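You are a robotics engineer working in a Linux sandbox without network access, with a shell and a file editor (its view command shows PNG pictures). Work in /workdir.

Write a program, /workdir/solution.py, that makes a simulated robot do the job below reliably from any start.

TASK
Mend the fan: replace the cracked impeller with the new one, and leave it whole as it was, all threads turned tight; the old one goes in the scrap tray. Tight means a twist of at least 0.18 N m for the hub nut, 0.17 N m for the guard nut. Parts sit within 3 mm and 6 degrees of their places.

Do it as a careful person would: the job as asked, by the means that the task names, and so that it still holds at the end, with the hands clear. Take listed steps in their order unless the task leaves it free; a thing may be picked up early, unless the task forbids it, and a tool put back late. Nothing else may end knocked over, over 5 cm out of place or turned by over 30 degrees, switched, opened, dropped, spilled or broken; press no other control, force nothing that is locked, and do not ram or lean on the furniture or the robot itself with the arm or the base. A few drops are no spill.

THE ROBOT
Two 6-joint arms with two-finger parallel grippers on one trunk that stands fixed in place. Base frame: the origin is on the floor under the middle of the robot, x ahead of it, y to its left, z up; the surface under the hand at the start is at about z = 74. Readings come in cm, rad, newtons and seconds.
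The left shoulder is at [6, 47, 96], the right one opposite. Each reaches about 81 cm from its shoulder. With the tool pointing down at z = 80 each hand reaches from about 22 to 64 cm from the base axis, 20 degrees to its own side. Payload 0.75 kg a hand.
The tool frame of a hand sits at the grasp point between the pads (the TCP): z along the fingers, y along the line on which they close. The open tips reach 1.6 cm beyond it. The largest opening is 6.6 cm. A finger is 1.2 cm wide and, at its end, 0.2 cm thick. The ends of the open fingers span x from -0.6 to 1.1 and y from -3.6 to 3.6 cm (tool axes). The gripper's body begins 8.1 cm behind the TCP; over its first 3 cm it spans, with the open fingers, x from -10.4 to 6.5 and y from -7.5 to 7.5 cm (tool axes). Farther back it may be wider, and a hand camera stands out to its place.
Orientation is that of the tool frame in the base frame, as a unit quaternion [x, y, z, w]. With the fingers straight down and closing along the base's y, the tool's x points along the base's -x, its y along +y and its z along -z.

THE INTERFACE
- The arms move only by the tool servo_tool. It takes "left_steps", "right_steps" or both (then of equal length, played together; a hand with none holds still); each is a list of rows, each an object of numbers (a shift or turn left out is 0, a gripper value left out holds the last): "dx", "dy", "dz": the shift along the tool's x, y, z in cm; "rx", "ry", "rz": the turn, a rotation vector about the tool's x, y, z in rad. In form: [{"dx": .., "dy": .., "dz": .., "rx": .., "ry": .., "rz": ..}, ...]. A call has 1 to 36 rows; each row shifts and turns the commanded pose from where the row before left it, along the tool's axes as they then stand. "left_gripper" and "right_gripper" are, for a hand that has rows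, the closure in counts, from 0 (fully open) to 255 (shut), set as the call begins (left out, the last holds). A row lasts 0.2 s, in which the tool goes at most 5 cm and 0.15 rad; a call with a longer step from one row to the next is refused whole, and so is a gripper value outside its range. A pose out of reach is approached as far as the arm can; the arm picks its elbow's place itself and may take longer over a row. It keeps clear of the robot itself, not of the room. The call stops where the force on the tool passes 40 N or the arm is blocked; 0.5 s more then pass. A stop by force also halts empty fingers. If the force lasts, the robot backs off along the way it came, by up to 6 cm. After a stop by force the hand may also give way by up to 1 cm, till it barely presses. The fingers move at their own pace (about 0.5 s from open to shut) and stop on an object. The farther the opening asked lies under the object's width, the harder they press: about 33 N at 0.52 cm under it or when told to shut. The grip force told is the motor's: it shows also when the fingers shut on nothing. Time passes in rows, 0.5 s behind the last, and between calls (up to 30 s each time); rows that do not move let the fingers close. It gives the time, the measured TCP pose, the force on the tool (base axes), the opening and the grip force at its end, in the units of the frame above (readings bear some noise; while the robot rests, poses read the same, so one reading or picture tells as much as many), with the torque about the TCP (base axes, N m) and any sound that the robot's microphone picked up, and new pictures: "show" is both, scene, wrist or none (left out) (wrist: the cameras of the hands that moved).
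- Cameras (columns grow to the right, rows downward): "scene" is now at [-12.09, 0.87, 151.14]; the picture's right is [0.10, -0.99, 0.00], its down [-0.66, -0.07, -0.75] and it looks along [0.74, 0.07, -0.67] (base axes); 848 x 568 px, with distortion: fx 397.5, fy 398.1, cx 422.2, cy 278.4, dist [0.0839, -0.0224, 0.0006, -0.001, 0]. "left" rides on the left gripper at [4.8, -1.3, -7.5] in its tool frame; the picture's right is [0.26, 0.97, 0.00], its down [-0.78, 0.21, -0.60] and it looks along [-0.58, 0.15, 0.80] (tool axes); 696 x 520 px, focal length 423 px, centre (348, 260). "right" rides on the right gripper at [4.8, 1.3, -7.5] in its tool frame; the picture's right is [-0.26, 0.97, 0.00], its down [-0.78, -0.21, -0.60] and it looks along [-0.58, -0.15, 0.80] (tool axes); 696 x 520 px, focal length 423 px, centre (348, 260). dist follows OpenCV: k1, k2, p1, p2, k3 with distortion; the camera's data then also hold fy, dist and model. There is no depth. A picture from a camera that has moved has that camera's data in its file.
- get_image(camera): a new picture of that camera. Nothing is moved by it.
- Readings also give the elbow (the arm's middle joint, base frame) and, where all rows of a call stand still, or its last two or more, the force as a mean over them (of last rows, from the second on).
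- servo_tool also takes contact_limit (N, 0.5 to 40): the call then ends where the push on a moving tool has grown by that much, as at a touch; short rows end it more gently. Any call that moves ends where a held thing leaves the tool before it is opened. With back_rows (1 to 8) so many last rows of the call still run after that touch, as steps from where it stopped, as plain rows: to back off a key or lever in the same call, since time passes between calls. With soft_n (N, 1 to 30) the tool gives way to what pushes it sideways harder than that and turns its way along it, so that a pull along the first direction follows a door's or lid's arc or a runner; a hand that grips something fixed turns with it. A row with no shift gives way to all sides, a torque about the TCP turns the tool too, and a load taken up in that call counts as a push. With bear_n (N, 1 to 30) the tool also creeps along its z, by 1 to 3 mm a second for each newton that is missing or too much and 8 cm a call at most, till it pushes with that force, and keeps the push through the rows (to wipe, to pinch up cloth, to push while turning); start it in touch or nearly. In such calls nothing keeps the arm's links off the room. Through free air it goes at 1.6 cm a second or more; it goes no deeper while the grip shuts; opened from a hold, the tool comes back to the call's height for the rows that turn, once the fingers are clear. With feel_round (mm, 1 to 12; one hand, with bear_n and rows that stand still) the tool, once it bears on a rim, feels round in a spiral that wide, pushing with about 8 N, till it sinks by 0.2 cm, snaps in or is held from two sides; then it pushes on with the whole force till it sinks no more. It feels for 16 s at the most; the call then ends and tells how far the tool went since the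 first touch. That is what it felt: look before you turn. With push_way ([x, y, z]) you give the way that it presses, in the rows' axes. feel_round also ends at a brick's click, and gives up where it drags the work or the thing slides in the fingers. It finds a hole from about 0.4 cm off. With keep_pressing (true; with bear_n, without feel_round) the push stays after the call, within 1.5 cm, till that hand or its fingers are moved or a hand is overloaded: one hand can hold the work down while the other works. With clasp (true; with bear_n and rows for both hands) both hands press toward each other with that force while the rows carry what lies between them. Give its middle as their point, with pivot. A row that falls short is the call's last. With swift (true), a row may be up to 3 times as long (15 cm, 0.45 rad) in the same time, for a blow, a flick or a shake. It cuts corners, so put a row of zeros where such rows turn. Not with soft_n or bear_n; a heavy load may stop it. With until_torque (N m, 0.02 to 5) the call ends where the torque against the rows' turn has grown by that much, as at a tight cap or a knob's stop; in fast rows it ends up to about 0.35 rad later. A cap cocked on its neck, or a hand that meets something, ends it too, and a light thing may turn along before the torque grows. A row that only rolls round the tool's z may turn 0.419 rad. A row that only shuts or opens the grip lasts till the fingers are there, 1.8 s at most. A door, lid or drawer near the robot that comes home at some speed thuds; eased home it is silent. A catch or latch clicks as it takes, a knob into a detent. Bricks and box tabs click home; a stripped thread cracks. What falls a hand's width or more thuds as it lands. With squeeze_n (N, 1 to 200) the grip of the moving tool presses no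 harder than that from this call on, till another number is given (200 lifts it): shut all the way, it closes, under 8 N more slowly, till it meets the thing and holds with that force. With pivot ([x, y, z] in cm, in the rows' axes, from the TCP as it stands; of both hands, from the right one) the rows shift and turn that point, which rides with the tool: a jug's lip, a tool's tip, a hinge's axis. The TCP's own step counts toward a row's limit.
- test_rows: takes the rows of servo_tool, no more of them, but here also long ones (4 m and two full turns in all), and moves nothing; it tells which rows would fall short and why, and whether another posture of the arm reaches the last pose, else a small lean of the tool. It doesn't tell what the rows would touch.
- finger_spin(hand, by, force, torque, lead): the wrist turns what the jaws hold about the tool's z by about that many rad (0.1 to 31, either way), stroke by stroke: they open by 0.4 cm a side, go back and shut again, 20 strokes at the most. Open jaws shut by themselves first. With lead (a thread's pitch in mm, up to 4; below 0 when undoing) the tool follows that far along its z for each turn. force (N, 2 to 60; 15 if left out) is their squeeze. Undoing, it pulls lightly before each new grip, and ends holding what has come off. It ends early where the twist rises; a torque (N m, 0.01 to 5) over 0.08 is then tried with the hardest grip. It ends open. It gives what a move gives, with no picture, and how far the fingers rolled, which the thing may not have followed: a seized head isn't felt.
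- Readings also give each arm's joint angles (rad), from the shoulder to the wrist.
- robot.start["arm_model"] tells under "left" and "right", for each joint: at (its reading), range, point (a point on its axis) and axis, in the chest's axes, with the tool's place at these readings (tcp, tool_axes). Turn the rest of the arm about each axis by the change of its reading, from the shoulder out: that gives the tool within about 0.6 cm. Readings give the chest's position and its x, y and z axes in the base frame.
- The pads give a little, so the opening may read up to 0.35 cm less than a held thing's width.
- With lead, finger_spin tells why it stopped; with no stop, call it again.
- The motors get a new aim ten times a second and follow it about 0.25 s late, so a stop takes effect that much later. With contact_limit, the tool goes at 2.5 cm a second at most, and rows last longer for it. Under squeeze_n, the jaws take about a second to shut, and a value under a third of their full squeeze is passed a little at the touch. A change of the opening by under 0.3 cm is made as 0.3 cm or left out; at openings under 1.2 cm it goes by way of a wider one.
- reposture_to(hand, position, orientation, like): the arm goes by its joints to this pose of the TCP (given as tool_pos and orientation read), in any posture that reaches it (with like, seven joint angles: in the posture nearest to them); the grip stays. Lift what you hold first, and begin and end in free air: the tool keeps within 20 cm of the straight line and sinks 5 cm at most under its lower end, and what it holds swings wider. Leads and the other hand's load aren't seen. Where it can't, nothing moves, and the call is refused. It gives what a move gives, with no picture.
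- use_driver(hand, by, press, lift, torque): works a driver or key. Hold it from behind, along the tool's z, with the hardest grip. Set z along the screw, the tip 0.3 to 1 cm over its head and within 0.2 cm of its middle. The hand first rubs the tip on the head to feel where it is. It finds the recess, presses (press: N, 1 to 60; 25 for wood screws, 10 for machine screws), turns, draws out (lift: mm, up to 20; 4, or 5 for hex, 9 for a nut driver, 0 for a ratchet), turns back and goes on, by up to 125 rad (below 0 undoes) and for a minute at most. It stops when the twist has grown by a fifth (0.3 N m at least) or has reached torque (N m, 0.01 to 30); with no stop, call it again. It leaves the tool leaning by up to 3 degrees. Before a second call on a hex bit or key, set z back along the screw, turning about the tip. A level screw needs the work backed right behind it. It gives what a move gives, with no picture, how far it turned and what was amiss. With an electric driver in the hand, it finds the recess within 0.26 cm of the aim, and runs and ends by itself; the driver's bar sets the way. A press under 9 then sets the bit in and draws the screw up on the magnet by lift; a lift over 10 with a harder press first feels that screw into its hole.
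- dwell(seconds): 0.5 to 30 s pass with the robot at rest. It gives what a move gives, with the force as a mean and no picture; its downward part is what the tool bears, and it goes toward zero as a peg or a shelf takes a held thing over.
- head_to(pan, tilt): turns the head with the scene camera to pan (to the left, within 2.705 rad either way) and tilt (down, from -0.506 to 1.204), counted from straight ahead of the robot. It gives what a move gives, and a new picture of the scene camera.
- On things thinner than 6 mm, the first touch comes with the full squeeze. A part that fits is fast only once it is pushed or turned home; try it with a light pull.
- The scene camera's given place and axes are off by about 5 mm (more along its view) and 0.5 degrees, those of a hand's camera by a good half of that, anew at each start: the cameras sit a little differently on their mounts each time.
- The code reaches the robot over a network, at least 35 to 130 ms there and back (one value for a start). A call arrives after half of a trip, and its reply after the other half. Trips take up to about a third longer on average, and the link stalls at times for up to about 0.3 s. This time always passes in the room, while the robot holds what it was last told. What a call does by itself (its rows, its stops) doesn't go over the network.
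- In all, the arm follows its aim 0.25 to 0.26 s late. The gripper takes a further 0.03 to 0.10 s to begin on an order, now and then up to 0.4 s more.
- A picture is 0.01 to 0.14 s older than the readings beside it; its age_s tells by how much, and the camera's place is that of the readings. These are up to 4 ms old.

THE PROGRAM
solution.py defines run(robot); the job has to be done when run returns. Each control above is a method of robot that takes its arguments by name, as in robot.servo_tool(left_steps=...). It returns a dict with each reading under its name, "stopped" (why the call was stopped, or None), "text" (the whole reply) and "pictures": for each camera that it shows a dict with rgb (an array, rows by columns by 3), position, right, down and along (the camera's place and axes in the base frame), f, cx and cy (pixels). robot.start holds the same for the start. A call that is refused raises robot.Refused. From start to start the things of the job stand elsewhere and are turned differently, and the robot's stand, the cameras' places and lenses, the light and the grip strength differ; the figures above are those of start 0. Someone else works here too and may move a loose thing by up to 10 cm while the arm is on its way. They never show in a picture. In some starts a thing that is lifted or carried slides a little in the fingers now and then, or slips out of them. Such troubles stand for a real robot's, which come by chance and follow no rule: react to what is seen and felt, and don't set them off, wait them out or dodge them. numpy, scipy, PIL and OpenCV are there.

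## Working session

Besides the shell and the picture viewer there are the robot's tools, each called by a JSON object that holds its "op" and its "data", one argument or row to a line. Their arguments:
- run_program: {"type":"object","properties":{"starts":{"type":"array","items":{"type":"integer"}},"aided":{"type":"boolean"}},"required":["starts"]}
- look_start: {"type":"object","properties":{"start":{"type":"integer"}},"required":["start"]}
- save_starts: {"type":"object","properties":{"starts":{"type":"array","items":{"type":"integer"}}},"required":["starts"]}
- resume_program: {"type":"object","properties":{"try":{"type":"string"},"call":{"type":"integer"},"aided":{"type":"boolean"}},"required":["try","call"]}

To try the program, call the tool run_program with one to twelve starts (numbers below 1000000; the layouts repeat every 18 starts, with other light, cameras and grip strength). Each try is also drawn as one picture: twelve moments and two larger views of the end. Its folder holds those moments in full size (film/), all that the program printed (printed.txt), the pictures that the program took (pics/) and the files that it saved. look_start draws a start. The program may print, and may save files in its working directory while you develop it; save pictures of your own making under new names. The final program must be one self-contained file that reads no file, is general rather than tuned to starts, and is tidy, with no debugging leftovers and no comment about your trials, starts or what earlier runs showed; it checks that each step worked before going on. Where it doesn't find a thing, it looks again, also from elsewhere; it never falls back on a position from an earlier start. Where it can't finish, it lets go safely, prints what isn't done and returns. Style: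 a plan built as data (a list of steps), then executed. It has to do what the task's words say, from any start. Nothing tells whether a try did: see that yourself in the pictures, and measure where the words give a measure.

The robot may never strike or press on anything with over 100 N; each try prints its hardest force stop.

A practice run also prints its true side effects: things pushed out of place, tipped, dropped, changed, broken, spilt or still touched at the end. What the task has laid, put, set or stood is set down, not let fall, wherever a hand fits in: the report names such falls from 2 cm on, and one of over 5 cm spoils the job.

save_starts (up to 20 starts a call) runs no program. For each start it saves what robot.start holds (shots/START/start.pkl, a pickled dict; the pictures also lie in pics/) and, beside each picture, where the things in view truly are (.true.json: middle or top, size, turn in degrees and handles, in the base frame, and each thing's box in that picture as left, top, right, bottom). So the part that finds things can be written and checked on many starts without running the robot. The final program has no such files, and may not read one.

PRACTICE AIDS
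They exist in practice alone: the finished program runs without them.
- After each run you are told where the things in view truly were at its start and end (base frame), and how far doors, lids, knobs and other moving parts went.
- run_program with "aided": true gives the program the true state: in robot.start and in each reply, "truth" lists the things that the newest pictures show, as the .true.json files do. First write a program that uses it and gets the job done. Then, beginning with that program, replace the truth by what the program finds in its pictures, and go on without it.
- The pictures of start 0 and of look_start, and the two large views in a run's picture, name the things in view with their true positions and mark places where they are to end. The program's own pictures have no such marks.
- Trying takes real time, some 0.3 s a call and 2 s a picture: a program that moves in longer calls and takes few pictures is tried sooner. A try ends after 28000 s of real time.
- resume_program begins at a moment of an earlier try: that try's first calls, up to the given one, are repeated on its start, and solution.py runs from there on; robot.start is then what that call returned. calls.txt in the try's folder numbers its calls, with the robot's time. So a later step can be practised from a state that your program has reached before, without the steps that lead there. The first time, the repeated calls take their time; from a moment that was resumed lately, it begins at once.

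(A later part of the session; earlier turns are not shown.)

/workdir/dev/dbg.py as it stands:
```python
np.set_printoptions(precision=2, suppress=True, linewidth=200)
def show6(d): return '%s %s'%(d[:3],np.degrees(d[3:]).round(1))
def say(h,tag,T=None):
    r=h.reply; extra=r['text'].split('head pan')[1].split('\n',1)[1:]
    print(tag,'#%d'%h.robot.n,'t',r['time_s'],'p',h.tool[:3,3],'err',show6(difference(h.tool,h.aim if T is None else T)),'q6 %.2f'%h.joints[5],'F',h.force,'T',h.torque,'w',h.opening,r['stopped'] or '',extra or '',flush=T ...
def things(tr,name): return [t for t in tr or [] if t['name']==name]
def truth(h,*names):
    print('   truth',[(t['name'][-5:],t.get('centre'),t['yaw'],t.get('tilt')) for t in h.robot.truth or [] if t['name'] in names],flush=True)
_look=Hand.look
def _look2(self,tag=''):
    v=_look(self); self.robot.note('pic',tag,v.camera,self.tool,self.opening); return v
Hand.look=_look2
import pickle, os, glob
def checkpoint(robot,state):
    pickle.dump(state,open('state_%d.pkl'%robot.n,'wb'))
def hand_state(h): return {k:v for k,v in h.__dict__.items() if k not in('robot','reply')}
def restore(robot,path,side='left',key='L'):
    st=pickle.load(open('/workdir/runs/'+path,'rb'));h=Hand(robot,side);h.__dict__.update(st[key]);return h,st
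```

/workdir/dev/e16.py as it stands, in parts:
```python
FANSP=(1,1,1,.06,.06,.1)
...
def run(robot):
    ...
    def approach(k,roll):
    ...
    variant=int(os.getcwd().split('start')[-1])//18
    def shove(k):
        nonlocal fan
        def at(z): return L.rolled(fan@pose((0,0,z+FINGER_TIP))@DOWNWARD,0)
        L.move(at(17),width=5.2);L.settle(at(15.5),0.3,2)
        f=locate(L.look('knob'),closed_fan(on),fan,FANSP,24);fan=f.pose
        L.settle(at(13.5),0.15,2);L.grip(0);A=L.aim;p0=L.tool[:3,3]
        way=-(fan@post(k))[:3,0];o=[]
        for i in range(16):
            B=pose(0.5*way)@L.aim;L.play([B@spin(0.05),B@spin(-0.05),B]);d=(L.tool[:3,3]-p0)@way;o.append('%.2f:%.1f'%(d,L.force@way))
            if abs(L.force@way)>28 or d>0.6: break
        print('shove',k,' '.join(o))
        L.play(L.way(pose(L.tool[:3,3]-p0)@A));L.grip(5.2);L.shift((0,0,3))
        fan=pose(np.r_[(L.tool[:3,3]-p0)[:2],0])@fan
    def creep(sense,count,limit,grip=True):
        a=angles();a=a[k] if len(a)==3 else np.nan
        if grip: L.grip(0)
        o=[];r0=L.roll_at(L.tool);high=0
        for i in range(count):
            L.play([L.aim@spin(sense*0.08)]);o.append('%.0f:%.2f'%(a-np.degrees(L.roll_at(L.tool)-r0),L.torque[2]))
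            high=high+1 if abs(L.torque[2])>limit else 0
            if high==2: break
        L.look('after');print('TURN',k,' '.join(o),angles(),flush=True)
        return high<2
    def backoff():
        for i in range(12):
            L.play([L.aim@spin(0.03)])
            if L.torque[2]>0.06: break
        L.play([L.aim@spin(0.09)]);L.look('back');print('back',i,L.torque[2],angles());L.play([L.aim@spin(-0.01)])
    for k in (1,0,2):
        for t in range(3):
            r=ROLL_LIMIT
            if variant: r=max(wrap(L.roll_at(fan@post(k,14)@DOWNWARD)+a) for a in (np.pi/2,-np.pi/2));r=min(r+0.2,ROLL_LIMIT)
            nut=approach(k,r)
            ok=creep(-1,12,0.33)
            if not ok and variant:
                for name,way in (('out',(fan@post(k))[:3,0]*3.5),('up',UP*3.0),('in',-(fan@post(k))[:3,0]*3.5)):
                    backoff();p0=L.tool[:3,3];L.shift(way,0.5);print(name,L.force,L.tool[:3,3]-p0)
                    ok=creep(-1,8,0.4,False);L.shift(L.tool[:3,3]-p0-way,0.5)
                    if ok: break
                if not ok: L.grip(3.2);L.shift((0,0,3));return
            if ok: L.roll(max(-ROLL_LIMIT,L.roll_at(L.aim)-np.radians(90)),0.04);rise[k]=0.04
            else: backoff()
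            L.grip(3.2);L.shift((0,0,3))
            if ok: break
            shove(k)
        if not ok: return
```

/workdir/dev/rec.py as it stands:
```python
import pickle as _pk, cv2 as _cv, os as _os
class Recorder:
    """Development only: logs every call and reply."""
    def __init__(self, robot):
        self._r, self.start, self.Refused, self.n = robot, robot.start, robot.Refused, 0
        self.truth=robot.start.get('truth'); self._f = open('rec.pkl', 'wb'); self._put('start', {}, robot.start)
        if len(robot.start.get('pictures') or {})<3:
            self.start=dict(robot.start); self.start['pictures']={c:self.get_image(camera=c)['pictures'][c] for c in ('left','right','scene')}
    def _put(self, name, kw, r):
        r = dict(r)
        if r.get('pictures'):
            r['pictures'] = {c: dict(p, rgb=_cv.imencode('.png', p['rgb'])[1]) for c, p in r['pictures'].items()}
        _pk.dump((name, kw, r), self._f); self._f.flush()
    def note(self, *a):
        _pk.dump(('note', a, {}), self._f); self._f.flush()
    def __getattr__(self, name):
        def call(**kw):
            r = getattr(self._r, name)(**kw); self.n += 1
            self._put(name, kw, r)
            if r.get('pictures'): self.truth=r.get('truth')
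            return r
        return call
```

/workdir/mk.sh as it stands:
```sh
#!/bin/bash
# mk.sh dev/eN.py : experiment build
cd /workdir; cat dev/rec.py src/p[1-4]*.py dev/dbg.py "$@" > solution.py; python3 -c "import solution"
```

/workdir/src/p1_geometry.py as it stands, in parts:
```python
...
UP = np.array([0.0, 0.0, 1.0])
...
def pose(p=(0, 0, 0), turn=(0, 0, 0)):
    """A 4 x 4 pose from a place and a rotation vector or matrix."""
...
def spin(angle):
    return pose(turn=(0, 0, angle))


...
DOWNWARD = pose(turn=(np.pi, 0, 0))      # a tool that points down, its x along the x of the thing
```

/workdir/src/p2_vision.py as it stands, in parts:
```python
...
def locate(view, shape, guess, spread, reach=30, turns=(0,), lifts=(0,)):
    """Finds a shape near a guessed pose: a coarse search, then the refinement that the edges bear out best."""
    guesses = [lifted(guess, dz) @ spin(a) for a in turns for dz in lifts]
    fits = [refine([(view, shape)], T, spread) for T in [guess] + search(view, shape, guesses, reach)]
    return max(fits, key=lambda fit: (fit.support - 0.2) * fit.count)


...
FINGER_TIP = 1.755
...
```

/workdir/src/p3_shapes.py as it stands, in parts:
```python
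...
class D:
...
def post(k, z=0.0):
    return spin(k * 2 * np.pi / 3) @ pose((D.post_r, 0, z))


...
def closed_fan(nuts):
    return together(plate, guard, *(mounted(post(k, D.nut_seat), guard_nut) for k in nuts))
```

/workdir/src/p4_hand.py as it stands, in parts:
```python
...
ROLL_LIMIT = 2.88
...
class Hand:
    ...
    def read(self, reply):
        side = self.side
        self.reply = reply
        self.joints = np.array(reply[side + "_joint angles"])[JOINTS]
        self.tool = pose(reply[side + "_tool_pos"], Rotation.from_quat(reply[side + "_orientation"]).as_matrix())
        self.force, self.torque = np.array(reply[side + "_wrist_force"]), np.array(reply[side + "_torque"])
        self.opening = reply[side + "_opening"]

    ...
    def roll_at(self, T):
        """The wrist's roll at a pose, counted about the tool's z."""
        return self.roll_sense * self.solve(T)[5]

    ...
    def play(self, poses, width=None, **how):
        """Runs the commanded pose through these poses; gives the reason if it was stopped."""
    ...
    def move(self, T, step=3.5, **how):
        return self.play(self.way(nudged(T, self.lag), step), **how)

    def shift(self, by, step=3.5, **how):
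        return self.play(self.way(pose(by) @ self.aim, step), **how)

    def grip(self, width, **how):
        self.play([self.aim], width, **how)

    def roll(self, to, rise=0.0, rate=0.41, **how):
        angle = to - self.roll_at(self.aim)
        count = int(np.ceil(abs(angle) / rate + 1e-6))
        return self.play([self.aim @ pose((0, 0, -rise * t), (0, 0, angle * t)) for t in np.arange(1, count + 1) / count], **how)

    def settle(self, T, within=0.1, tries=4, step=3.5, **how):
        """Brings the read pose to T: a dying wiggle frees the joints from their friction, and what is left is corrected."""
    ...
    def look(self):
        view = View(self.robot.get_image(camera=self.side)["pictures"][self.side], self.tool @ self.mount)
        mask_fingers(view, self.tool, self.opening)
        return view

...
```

View /workdir/v/b.png

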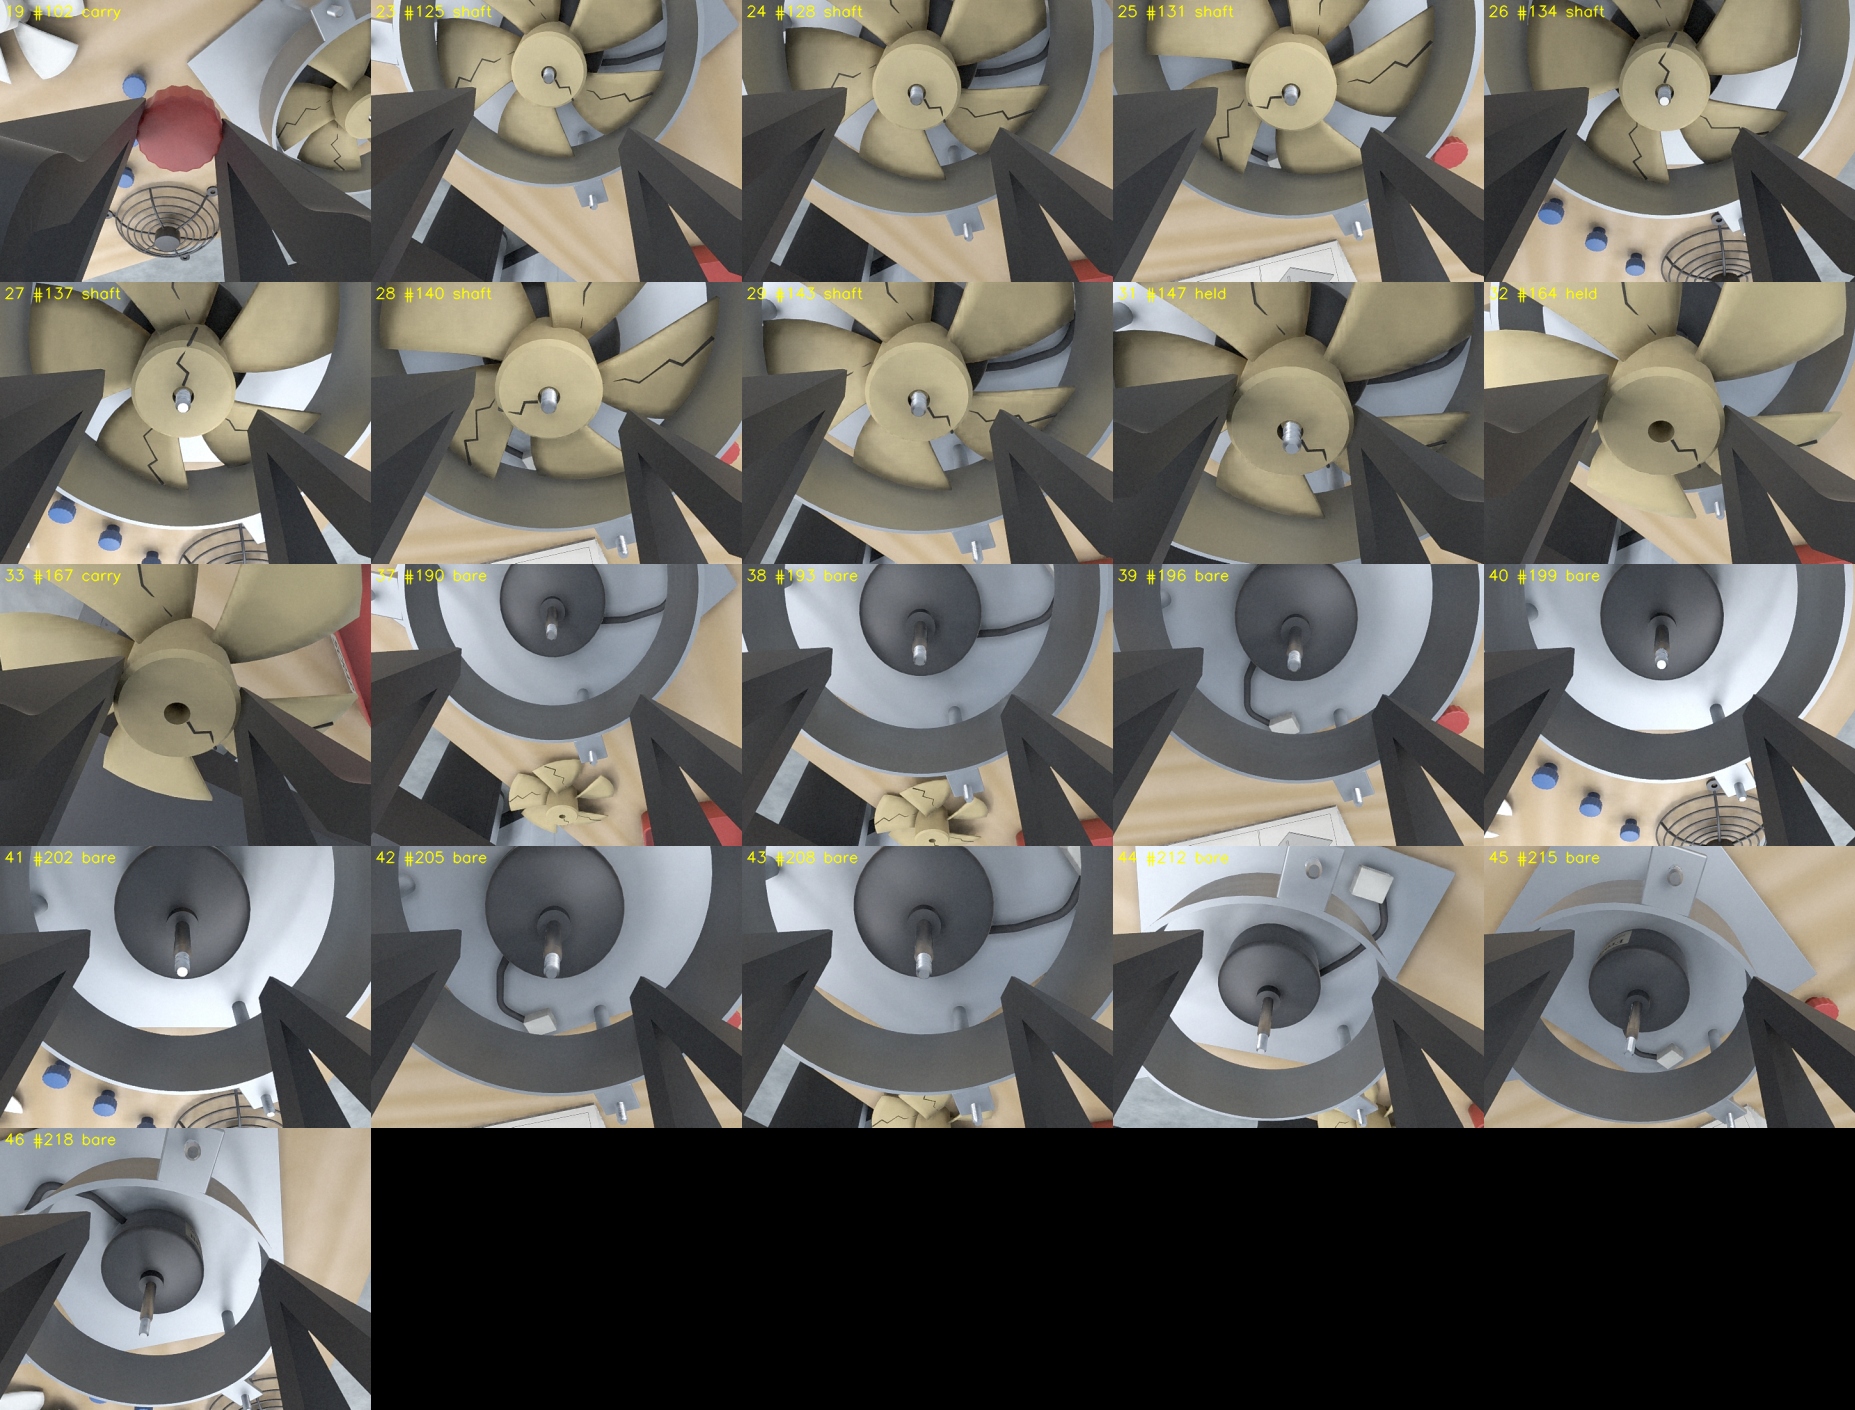

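View /workdir/v/a.png

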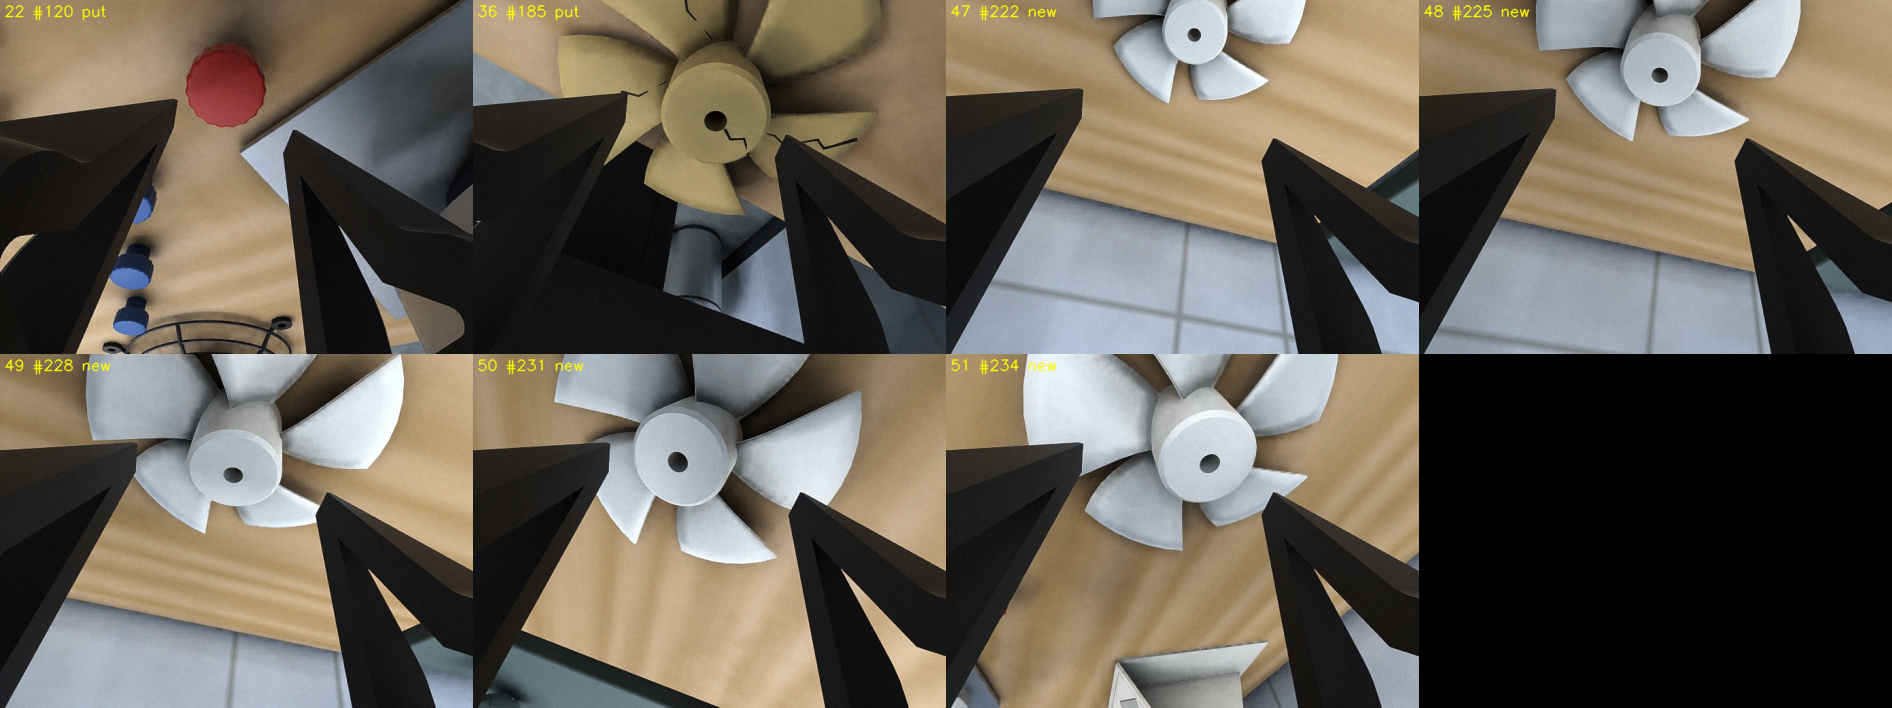

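```bash
cd /workdir
python3 - <<'E'
s=open('/workdir/dev/e16.py').read()
i=s.index("    def shove(k):");j=s.index("    def creep(")
s=s[:i]+'''    def shove(k,wig):
        nonlocal fan
        def at(z):
            T=fan@post(k)@pose((-D.post_r,0,z+FINGER_TIP))@DOWNWARD
            return min((T@spin(a) for a in (np.pi/2,-np.pi/2)),key=lambda T:abs(L.roll_at(T)))
        L.move(at(17),width=6.0);L.settle(at(15.5),0.3,2)
        f=locate(L.look('knob'),closed_fan(on),fan,FANSP,24);fan=f.pose
        L.settle(at(13.5),0.15,2);A=L.aim;p0=L.tool[:3,3]
        way=-(fan@post(k))[:3,0];side=np.cross(UP,way);o=[];L.shift(1.0*way)
        for i in range(16):
            B=pose(0.5*way)@L.aim;L.play([B]+[pose(s*side*1.6)@B for s in (1,1,-1,-1)*wig]+[B]);d=(L.tool[:3,3]-p0)@way;o.append('%.2f:%.1f'%(d,L.force@way))
            if abs(L.force@way)>28 or d>1.6: break
        print('shove',k,' '.join(o))
        moved=np.r_[(L.tool[:3,3]-p0)[:2],0]-way*1.0
        L.play(L.way(pose(moved+0.3*way)@A));L.look('shoved');L.shift((0,0,3))
        fan=pose(moved)@fan
'''+s[j:s.index("    for k in (1,0,2):")]+'''    for k in (1,0,2):
        if k==2: shove(k,0)
        for t in range(3):
            nut=approach(k,ROLL_LIMIT)
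            ok=creep(-1,12,0.33 if k==2 else 0.45)
            if ok: L.roll(max(-ROLL_LIMIT,L.roll_at(L.aim)-np.radians(90)),0.04);rise[k]=0.04
            else: backoff()
            L.grip(3.2);L.shift((0,0,3))
            if ok or t==2: break
            shove(k,2*t)
        if not ok: return
'''
open('/workdir/dev/e19.py','w').write(s)
E
./mk.sh dev/e19.py
```

```text
(no output)
```

{"op": "run_program", "data": {
  "starts": [1,10,3],
  "aided": true
}}

```text
start 1: the program ran to its end; ended at 239 s after 176 calls; force stops 0; side effects: none; picture: runs/024_start1/film.png
truly, at the start (base frame, cm): fan frame middle [41.7, 22.0, 79.7], turned -71.0 degrees; new impeller middle [52.4, 58.6, 76.0], turned 141.0 degrees; fan guard middle [42.7, 22.3, 86.3], turned -71.0 degrees; hub nut middle [41.7, 22.0, 85.0], turned -71.0 degrees; guard nut middle [51.1, 25.1, 85.7], turned -71.0 degrees; guard nut middle [34.3, 28.5, 85.7], turned -71.0 degrees; guard nut middle [39.7, 12.3, 85.7], turned -71.0 degrees; cracked impeller middle [41.7, 22.0, 81.8], turned -71.0 degrees; fan scrap top [37.0, -15.7, 74.4], turned -89.0 degrees; scrap tray middle [37.0, -15.7, 75.7], turned -89.0 degrees; leaflet middle [73.5, 12.2, 87.3], turned -105.0 degrees
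truly, at the end (base frame, cm): fan frame middle [40.9, 23.9, 79.7], turned -76.0 degrees; new impeller middle [52.4, 58.6, 76.0], turned 141.0 degrees; fan guard middle [41.9, 24.2, 86.3], turned -76.0 degrees; guard nut middle [50.5, 26.3, 85.7], turned 57.0 degrees; guard nut middle [34.0, 31.1, 85.7], turned 66.0 degrees; guard nut middle [38.1, 14.4, 85.7], turned -70.0 degrees; cracked impeller middle [40.9, 23.9, 81.8], turned -76.0 degrees; fan scrap top [37.0, -15.7, 74.4], turned -89.0 degrees; scrap tray middle [37.0, -15.7, 75.7], turned -89.0 degrees; leaflet middle [73.5, 12.2, 87.3], turned -105.0 degrees
TURN 1 4:-0.12 9:-0.14 13:-0.11 18:-0.05 23:-0.10 27:-0.30 31:-0.50 36:-0.13 41:-0.06 46:-0.05 50:-0.09 55:-0.11 [1.0, 53.0, 1.0]
TURN 0 4:-0.38 9:-0.50 13:-0.43 18:-0.15 23:-0.09 28:-0.04 32:-0.04 37:-0.07 41:-0.03 46:-0.03 51:-0.05 55:-0.26 [43.0, 143.0, 1.0]
shove 2 1.11:-1.3 1.15:-4.1 1.19:-6.5 1.22:-8.3 1.25:-11.2 1.29:-12.2 1.44:-13.4 1.54:-14.3 2.21:-13.2
TURN 2 4:-0.12 8:-0.23 12:-0.37 17:-0.43 [133.0, 142.0, 10.0]
back 0 0.09 [133.0, 142.0, 5.0]
shove 2 1.02:-2.8 1.05:-4.3 1.07:-7.0 1.11:-7.9 1.15:-11.2 1.20:-12.1 1.36:-12.9 1.68:-12.9
TURN 2 10:-0.29 14:-0.29 18:-0.37 23:-0.49 [133.0, 142.0, 12.0]
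back 1 0.15 [133.0, 142.0, 5.0]
shove 2 1.12:-2.9 1.19:-5.8 1.28:-7.6 1.70:-7.4
TURN 2 9:-0.22 13:-0.32 18:-0.43 22:-0.47 [133.0, 142.0, 13.0]
back 1 0.17 [133.0, 142.0, 6.0]

start 10: the program crashed; ended at 221 s after 161 calls; force stops 0; side effects: none; picture: runs/024_start10/film.png
truly, at the start (base frame, cm): fan frame middle [44.7, 23.4, 79.7], turned -74.0 degrees; new impeller middle [67.6, 50.6, 76.0], turned -39.0 degrees; fan guard middle [45.7, 23.7, 86.3], turned -74.0 degrees; hub nut middle [44.7, 23.4, 85.0], turned -74.0 degrees; guard nut middle [54.2, 26.1, 85.7], turned -74.0 degrees; guard nut middle [37.6, 30.3, 85.7], turned -74.0 degrees; guard nut middle [42.3, 13.8, 85.7], turned -74.0 degrees; cracked impeller middle [44.7, 23.4, 81.8], turned -74.0 degrees; fan scrap top [43.4, -19.7, 74.4], turned -112.0 degrees; scrap tray middle [43.4, -19.7, 75.7], turned -112.0 degrees
truly, at the end (base frame, cm): fan frame middle [43.2, 28.1, 79.7], turned -81.0 degrees; new impeller middle [67.6, 50.6, 76.0], turned -39.0 degrees; fan guard middle [44.2, 28.3, 86.3], turned -81.0 degrees; hub nut middle [43.2, 28.1, 85.0], turned -81.0 degrees; guard nut middle [37.0, 35.8, 85.7], turned 57.0 degrees; guard nut middle [39.7, 18.9, 85.7], turned -74.0 degrees; cracked impeller middle [43.2, 28.1, 81.8], turned -81.0 degrees; fan scrap top [43.4, -19.7, 74.4], turned -112.0 degrees; scrap tray middle [43.4, -19.7, 75.7], turned -112.0 degrees; leaflet middle [82.4, 5.2, 87.3], turned -82.0 degrees
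TURN 1 4:-0.11 8:-0.11 13:-0.09 18:-0.05 22:-0.06 27:-0.29 31:-0.45 35:-0.46 40:-0.05 46:-0.06 50:-0.07 54:-0.07 [0.0, 48.0, 0.0]
TURN 0 3:-0.45 8:-0.40 13:-0.33 17:-0.37 22:-0.44 26:-0.38 31:-0.30 35:-0.40 41:-0.13 45:-0.11 50:-0.05 55:-0.07 [19.0, 138.0, 0.0]
shove 2 1.01:-1.8 1.03:-2.4 1.05:-5.9 1.08:-6.4 1.10:-9.3 1.12:-10.8 1.13:-11.7 1.24:-12.7 1.36:-13.9 2.54:-10.4
TURN 2 4:-0.17 8:-0.26 12:-0.58 17:-0.56 [109.0, 138.0, 12.0]
back 1 0.12 [109.0, 138.0, 6.0]
shove 2 1.08:-1.5 1.10:-3.0 1.12:-4.8 1.14:-6.5 1.15:-8.2 1.18:-9.8 1.20:-11.9 1.38:-12.1 1.46:-14.3 2.67:-11.2
TURN 2 9:-0.25 13:-0.46 17:-0.55 [109.0, 138.0, 12.0]
back 1 0.16 [109.0, 138.0, 6.0]
shove 2 0.94:-3.8 0.96:-5.6 1.01:-6.7 1.10:-7.2 1.41:-8.2 3.96:0.2
Traceback (most recent call last):
  File "solution.py", line 616, in run
    nut=approach(k,ROLL_LIMIT)
  File "solution.py", line 579, in approach
    nut=centre(nut,2.7,roll,0.2)
  File "solution.py", line 567, in centre
    if f.support<0.5: raise Trouble('lost')
                      ^^^^^^^^^^^^^^^^^^^^^
<run_path>.Trouble: lost

start 3: the program crashed; ended at 283 s after 187 calls; force stops 0; side effects: none; picture: runs/024_start3/film.png
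truly, at the start (base frame, cm): fan frame middle [40.3, 10.6, 79.7], turned -91.0 degrees; new impeller middle [42.1, 39.6, 76.0], turned -129.0 degrees; fan guard middle [41.4, 10.6, 86.3], turned -91.0 degrees; hub nut middle [40.3, 10.6, 85.0], turned -91.0 degrees; guard nut middle [50.2, 10.5, 85.7], turned -91.0 degrees; guard nut middle [35.5, 19.3, 85.7], turned -91.0 degrees; guard nut middle [35.2, 2.1, 85.7], turned -91.0 degrees; cracked impeller middle [40.3, 10.6, 81.8], turned -91.0 degrees; fan scrap top [38.5, -18.6, 74.4], turned -73.0 degrees; scrap tray middle [38.5, -18.6, 75.7], turned -73.0 degrees; leaflet middle [68.0, 14.0, 87.3], turned -94.0 degrees
truly, at the end (base frame, cm): fan frame middle [42.0, 10.4, 79.7], turned -85.0 degrees; new impeller middle [42.1, 39.6, 76.0], turned -129.0 degrees; fan guard middle [43.1, 10.4, 86.3], turned -85.0 degrees; hub nut middle [42.0, 10.4, 85.0], turned -85.0 degrees; guard nut middle [51.9, 11.2, 85.7], turned 53.0 degrees; guard nut middle [36.4, 18.5, 85.7], turned 52.0 degrees; guard nut middle [37.9, 1.4, 85.7], turned -79.0 degrees; cracked impeller middle [42.0, 10.4, 81.8], turned -85.0 degrees; fan scrap top [38.5, -18.6, 74.4], turned -73.0 degrees; scrap tray middle [38.5, -18.6, 75.7], turned -73.0 degrees; leaflet middle [68.0, 14.0, 87.3], turned -94.0 degrees
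TURN 1 4:-0.13 9:-0.12 13:-0.11 18:-0.07 22:-0.14 26:-0.28 31:-0.38 36:-0.48 41:-0.10 45:-0.07 50:-0.07 55:-0.07 [0.0, 47.0, 0.0]
TURN 0 4:-0.43 8:-0.19 13:-0.08 18:-0.11 22:-0.06 27:-0.06 32:-0.08 36:-0.04 41:-0.06 45:-0.08 49:-0.28 54:-0.11 [49.0, 137.0, 0.0]
shove 2 0.91:-2.2 0.96:-4.8 0.97:-6.0 1.00:-8.0 1.01:-8.8 1.03:-10.4 1.07:-11.6 1.14:-12.4 1.17:-13.3 1.27:-14.9 1.48:-15.1 1.64:-15.0
TURN 2 4:-0.13 8:-0.25 12:-0.50 17:-0.52 [139.0, 138.0, 12.0]
back 1 0.13 [139.0, 138.0, 5.0]
shove 2 0.92:-1.9 0.96:-4.0 1.00:-4.9 1.05:-6.3 1.05:-7.8 1.12:-8.4 1.20:-10.2 1.25:-11.3 1.27:-12.1 1.29:-14.0 1.71:-13.9
TURN 2 9:-0.28 13:-0.37 18:-0.49 [138.0, 137.0, 11.0]
back 0 0.09 [138.0, 137.0, 6.0]
shove 2 1.05:-3.4 1.06:-5.6 1.09:-6.1 1.11:-7.9 1.80:-4.7
Traceback (most recent call last):
  File "solution.py", line 616, in run
    nut=approach(k,ROLL_LIMIT)
  File "solution.py", line 579, in approach
    nut=centre(nut,2.7,roll,0.2)
  File "solution.py", line 567, in centre
    if f.support<0.5: raise Trouble('lost')
                      ^^^^^^^^^^^^^^^^^^^^^
<run_path>.Trouble: lost
```

```bash
cd /workdir
python3 - <<'E'
s=open('/workdir/dev/e19.py').read()
i=s.index("    def shove(k,wig):");j=s.index("    def creep(")
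s=s[:i]+'''    def shove(k,wig):
        nonlocal fan
        def at(z):
            T=fan@post(k)@pose((5.4-D.post_r,0,z))@pose(turn=(0,0.15,0))@pose((0,0,FINGER_TIP))@DOWNWARD
            return min((T@spin(a) for a in (np.pi/2,-np.pi/2)),key=lambda T:abs(L.roll_at(T)))@pose((-0.25,0,0))
        L.move(at(17),width=4.6);L.settle(at(15.0),0.3,2)
        f=locate(L.look('knob'),closed_fan(on),fan,FANSP,24);fan=f.pose
        L.settle(at(13.6),0.15,2)
        f=locate(L.look('knob'),closed_fan(on),fan,FANSP,12);fan=f.pose
        L.settle(at(12.8),0.15,2);say(L,'set',at(12.8));L.look('spread')
        for w in (6.0,6.6):
            L.play([L.aim]*3,w);say(L,'spread g%.1f'%L.reply['left_grip_force'],at(12.8));L.look('spread')
        L.grip(4.6);L.shift((0,0,3))
'''+s[j:]
s=s.replace("        if k==2: shove(k,0)\n","        if k==2 and not variant: shove(k,0)\n")
open('/workdir/dev/e20.py','w').write(s)
E
./mk.sh dev/e20.py
```

```text
(no output)
```

{"op": "run_program", "data": {
  "starts": [1,10,21],
  "aided": true
}}

```text
start 1: the program ran to its end; ended at 245 s after 172 calls; force stops 0; side effects: none; picture: runs/025_start1/film.png
truly, at the start (base frame, cm): fan frame middle [41.7, 22.0, 79.7], turned -71.0 degrees; new impeller middle [52.4, 58.6, 76.0], turned 141.0 degrees; fan guard middle [42.7, 22.3, 86.3], turned -71.0 degrees; hub nut middle [41.7, 22.0, 85.0], turned -71.0 degrees; guard nut middle [51.1, 25.1, 85.7], turned -71.0 degrees; guard nut middle [34.3, 28.5, 85.7], turned -71.0 degrees; guard nut middle [39.7, 12.3, 85.7], turned -71.0 degrees; cracked impeller middle [41.7, 22.0, 81.8], turned -71.0 degrees; fan scrap top [37.0, -15.7, 74.4], turned -89.0 degrees; scrap tray middle [37.0, -15.7, 75.7],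 turned -89.0 degrees; leaflet middle [73.5, 12.2, 87.3], turned -105.0 degrees
truly, at the end (base frame, cm): fan frame middle [41.7, 22.0, 79.7], turned -72.0 degrees; new impeller middle [52.4, 58.6, 76.0], turned 141.0 degrees; fan guard middle [42.7, 22.4, 86.3], turned -71.0 degrees; hub nut middle [41.7, 22.0, 85.0], turned -72.0 degrees; guard nut middle [51.1, 25.1, 85.7], turned 66.0 degrees; guard nut middle [34.3, 28.6, 85.7], turned 72.0 degrees; guard nut middle [39.7, 12.3, 85.7], turned -63.0 degrees; cracked impeller middle [41.7, 22.0, 81.8], turned -72.0 degrees; fan scrap top [37.0, -15.7, 74.4], turned -89.0 degrees; scrap tray middle [37.0, -15.7, 75.7], turned -89.0 degrees; leaflet middle [73.5, 12.2, 87.3], turned -105.0 degrees
TURN 1 4:-0.17 8:-0.13 13:-0.08 18:-0.06 22:-0.10 26:-0.31 31:-0.37 36:-0.07 40:-0.08 45:-0.09 50:-0.06 54:-0.05 [0.0, 54.0, 0.0]
TURN 0 3:-0.38 8:-0.31 13:-0.12 18:-0.10 22:-0.07 27:-0.07 32:-0.06 36:-0.06 40:-0.08 45:-0.06 49:-0.28 54:-0.06 [48.0, 144.0, 0.0]
set #69 t 92.4 p [40.96 16.24 88.31] err [ 0.09  0.11 -0.02] [ 0.1 -0.2 -0.2] q6 0.59 F [ 0.4  0.6 -0.5] T [ 0.   -0.06 -0.01] w 4.56  
spread g0.0 #71 t 93.9 p [40.96 16.2  88.31] err [ 0.09  0.07 -0.02] [-0.1 -0.1 -0.1] q6 0.59 F [ 0.5 -0.1  3.5] T [0.01 0.05 0.01] w 5.93  
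spread g0.1 #73 t 100.0 p [40.96 16.22 88.32] err [ 0.09  0.09 -0.01] [-0.1 -0.1 -0.1] q6 0.59 F [-0.9 -0.1 -0.3] T [ 0.19 -0.06  0.07] w 5.97  
TURN 2 4:-0.14 8:-0.24 12:-0.40 17:-0.50 [138.0, 144.0, 11.0]
back 0 0.13 [138.0, 144.0, 6.0]
set #105 t 150.4 p [40.89 16.23 88.39] err [0.04 0.09 0.05] [ 0.4 -0.1 -0.2] q6 0.59 F [ 0.2 -0.4 -0.4] T [-0.04  0.03 -0.03] w 4.6  
spread g0.0 #107 t 151.8 p [40.9  16.21 88.39] err [0.05 0.07 0.05] [ 0.3 -0.2 -0.2] q6 0.59 F [ 2.  -0.9  1. ] T [-0.04  0.03 -0.02] w 5.97  
spread g0.1 #109 t 157.9 p [40.9  16.24 88.4 ] err [0.05 0.1  0.06] [ 0.4 -0.1 -0.2] q6 0.59 F [ 1.  -1.3 -0.5] T [ 0.16 -0.07  0.03] w 6.04  
TURN 2 10:-0.27 14:-0.49 19:-0.31 23:-0.37 27:-0.57 [138.0, 144.0, 13.0]
back 1 0.14 [138.0, 144.0, 7.0]
set #141 t 203.7 p [40.81 16.22 88.31] err [-0.02  0.03 -0.03] [ 0.2 -0.   0. ] q6 0.60 F [-2.5  1.4 -0.6] T [ 0.01 -0.01  0.01] w 4.56  
spread g0.1 #143 t 205.1 p [40.82 16.23 88.32] err [-0.01  0.04 -0.02] [ 0.1  0.  -0. ] q6 0.60 F [-1.8  2.2  1.7] T [-0.05  0.03 -0.04] w 5.93  
spread g0.1 #145 t 211.2 p [40.83 16.25 88.33] err [ 0.    0.06 -0.01] [ 0.2 -0.1  0.1] q6 0.60 F [-0.8  0.3  4.3] T [0.26 0.03 0.05] w 6.01  
TURN 2 10:-0.25 14:-0.44 19:-0.30 23:-0.40 27:-0.49 [138.0, 144.0, 14.0]
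back 0 0.1 [138.0, 144.0, 9.0]

start 10: the program ran to its end; ended at 239 s after 168 calls; force stops 0; side effects: none; picture: runs/025_start10/film.png
truly, at the start (base frame, cm): fan frame middle [44.7, 23.4, 79.7], turned -74.0 degrees; new impeller middle [67.6, 50.6, 76.0], turned -39.0 degrees; fan guard middle [45.7, 23.7, 86.3], turned -74.0 degrees; hub nut middle [44.7, 23.4, 85.0], turned -74.0 degrees; guard nut middle [54.2, 26.1, 85.7], turned -74.0 degrees; guard nut middle [37.6, 30.3, 85.7], turned -74.0 degrees; guard nut middle [42.3, 13.8, 85.7], turned -74.0 degrees; cracked impeller middle [44.7, 23.4, 81.8], turned -74.0 degrees; fan scrap top [43.4, -19.7, 74.4], turned -112.0 degrees; scrap tray middle [43.4, -19.7, 75.7], turned -112.0 degrees
truly, at the end (base frame, cm): fan frame middle [44.7, 23.4, 79.7], turned -74.0 degrees; new impeller middle [67.6, 50.6, 76.0], turned -39.0 degrees; fan guard middle [45.7, 23.7, 86.3], turned -74.0 degrees; hub nut middle [44.7, 23.4, 85.0], turned -74.0 degrees; guard nut middle [54.2, 26.2, 85.7], turned 68.0 degrees; guard nut middle [37.6, 30.3, 85.7], turned 65.0 degrees; guard nut middle [42.3, 13.8, 85.7], turned -67.0 degrees; cracked impeller middle [44.7, 23.4, 81.8], turned -74.0 degrees; fan scrap top [43.4, -19.7, 74.4], turned -112.0 degrees; scrap tray middle [43.4, -19.7, 75.7], turned -112.0 degrees; leaflet middle [82.4, 5.2, 87.3], turned -82.0 degrees
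TURN 1 4:-0.11 8:-0.11 13:-0.06 18:-0.06 23:-0.10 27:-0.27 30:-0.43 35:-0.51 40:-0.07 46:-0.06 50:-0.06 54:-0.07 [0.0, 48.0, 0.0]
TURN 0 3:-0.54 8:-0.16 13:-0.12 18:-0.11 22:-0.03 27:-0.05 32:-0.07 36:-0.04 41:-0.08 45:-0.24 50:-0.08 54:-0.05 [52.0, 139.0, 0.0]
set #70 t 91.9 p [43.93 18.19 88.27] err [ 0.02  0.02 -0.01] [-0.1 -0.   0.1] q6 0.49 F [0.6 0.6 0.8] T [ 0.03 -0.01  0.01] w 4.59  
spread g0.0 #72 t 93.4 p [43.95 18.2  88.29] err [0.04 0.03 0.01] [-0.1 -0.   0.1] q6 0.49 F [ 0.3 -0.2  2.5] T [-0.03  0.02 -0.01] w 5.97  
spread g0.0 #74 t 99.6 p [43.95 18.21 88.29] err [0.04 0.04 0.01] [-0.1 -0.   0.1] q6 0.49 F [ 0.3 -0.4  1.9] T [0.3  0.   0.06] w 6.0  
TURN 2 4:-0.13 8:-0.24 12:-0.49 17:-0.53 [142.0, 139.0, 12.0]
back 1 0.11 [142.0, 139.0, 5.0]
set #106 t 148.6 p [43.99 18.14 88.39] err [ 0.08 -0.04  0.09] [-0.2 -0.3  0.1] q6 0.49 F [-1.5  2.5 -0.5] T [-0.01  0.   -0.01] w 4.62  
spread g0.1 #108 t 150.0 p [43.96 18.19 88.43] err [0.05 0.01 0.13] [ 0.1 -0.2 -0.1] q6 0.49 F [-2.3  1.6 -0.8] T [ 0.   -0.01 -0.01] w 6.0  
spread g0.0 #110 t 156.1 p [43.96 18.18 88.45] err [0.05 0.   0.15] [-0.  -0.1 -0. ] q6 0.49 F [-2.3  1.4  2.1] T [ 0.12 -0.02  0.03] w 6.12  
TURN 2 9:-0.23 13:-0.37 18:-0.38 [142.0, 139.0, 11.0]
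back 0 0.13 [142.0, 139.0, 6.0]
set #140 t 201.2 p [43.93 18.14 88.4 ] err [ 0.01 -0.03  0.09] [ 0.  -0.1  0.1] q6 0.49 F [-0.4 -0.1  0.5] T [-0.03  0.01  0.04] w 4.59  
spread g0.0 #142 t 202.8 p [43.94 18.17 88.4 ] err [ 0.02 -0.    0.09] [ 0.  -0.1  0.1] q6 0.49 F [-0.5  1.   0.1] T [-0.01  0.    0.03] w 5.97  
spread g0.1 #144 t 208.9 p [43.97 18.21 88.42] err [0.05 0.04 0.11] [ 0.  -0.1  0.1] q6 0.49 F [-0.7  1.4  0.5] T [ 0.27 -0.08  0.03] w 6.09  
TURN 2 10:-0.27 14:-0.36 18:-0.42 [142.0, 139.0, 12.0]
back 0 0.13 [142.0, 139.0, 7.0]

start 21: the program ran to its end; ended at 244 s after 164 calls; force stops 0; side effects: none; picture: runs/025_start21/film.png
truly, at the start (base frame, cm): fan frame middle [40.3, 10.6, 79.7], turned -91.0 degrees; new impeller middle [42.1, 39.6, 76.0], turned -129.0 degrees; fan guard middle [41.4, 10.6, 86.3], turned -91.0 degrees; hub nut middle [40.3, 10.6, 85.0], turned -91.0 degrees; guard nut middle [50.2, 10.5, 85.7], turned -91.0 degrees; guard nut middle [35.5, 19.3, 85.7], turned -91.0 degrees; guard nut middle [35.2, 2.1, 85.7], turned -91.0 degrees; cracked impeller middle [40.3, 10.6, 81.8], turned -91.0 degrees; fan scrap top [38.5, -18.6, 74.4], turned -73.0 degrees; scrap tray middle [38.5, -18.6, 75.7], turned -73.0 degrees
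truly, at the end (base frame, cm): fan frame middle [40.3, 10.6, 79.7], turned -91.0 degrees; new impeller middle [42.1, 39.6, 76.0], turned -129.0 degrees; fan guard middle [41.4, 10.6, 86.3], turned -91.0 degrees; guard nut middle [50.2, 10.5, 85.7], turned 46.0 degrees; guard nut middle [35.5, 19.3, 85.7], turned 48.0 degrees; guard nut middle [35.2, 2.1, 85.7], turned -84.0 degrees; cracked impeller middle [40.3, 10.6, 81.8], turned -91.0 degrees; fan scrap top [38.5, -18.6, 74.4], turned -73.0 degrees; scrap tray middle [38.5, -18.6, 75.7], turned -73.0 degrees; leaflet middle [68.0, 14.0, 87.3], turned -94.0 degrees
TURN 1 nan:-0.14 nan:-0.13 nan:-0.06 nan:-0.10 nan:-0.09 nan:-0.29 nan:-0.38 nan:-0.44 nan:-0.11 nan:-0.05 nan:-0.07 nan:-0.08 [49.0, 0.0]
TURN 0 4:-0.46 8:-0.44 13:-0.12 18:-0.08 22:-0.06 27:-0.05 32:-0.08 36:-0.08 41:-0.08 46:-0.08 50:-0.22 54:-0.14 [46.0, 139.0, 0.0]
TURN 2 nan:-0.14 nan:-0.31 nan:-0.47 nan:-0.56 [139.0, 11.0]
back 0 0.1 [139.0, 7.0]
set #95 t 136.5 p [37.94  6.12 88.38] err [-0.04 -0.01  0.  ] [-0.1 -0.   0.1] q6 0.50 F [0.2 0.3 1.8] T [ 0.02 -0.04  0.02] w 4.62  
spread g0.2 #97 t 138.0 p [37.97  6.17 88.46] err [-0.01  0.04  0.08] [-0.1  0.1  0.2] q6 0.50 F [ 0.7 -0.2  1.8] T [-0.05  0.06 -0.03] w 5.98  
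spread g0.1 #99 t 144.0 p [37.98  6.18 88.47] err [-0.    0.05  0.09] [ 0.  -0.   0.1] q6 0.50 F [-1.1  0.5  2.7] T [ 0.09  0.02 -0.01] w 6.03  
TURN 2 nan:-0.30 nan:-0.37 nan:-0.45 [139.0, 11.0]
back 0 0.13 [139.0, 6.0]
set #134 t 202.2 p [38.02  6.13 88.48] err [ 0.04 -0.03  0.13] [-0.   0.1 -0.1] q6 0.49 F [ 0.3 -1.8 -0.1] T [ 0.02 -0.02  0.04] w 4.62  
spread g0.1 #136 t 203.6 p [38.01  6.16 88.46] err [0.03 0.   0.11] [ 0.1  0.1 -0.2] q6 0.49 F [ 0.  -1.1  0.5] T [-0.02  0.   -0.02] w 5.98  
spread g0.0 #138 t 209.7 p [38.01  6.17 88.47] err [0.03 0.01 0.12] [ 0.  -0.  -0.2] q6 0.49 F [ 1.3 -1.5  2.8] T [ 0.12 -0.05  0.1 ] w 6.05  
TURN 2 nan:-0.30 nan:-0.36 nan:-0.42 [139.0, 12.0]
back 0 0.13 [139.0, 7.0]
```

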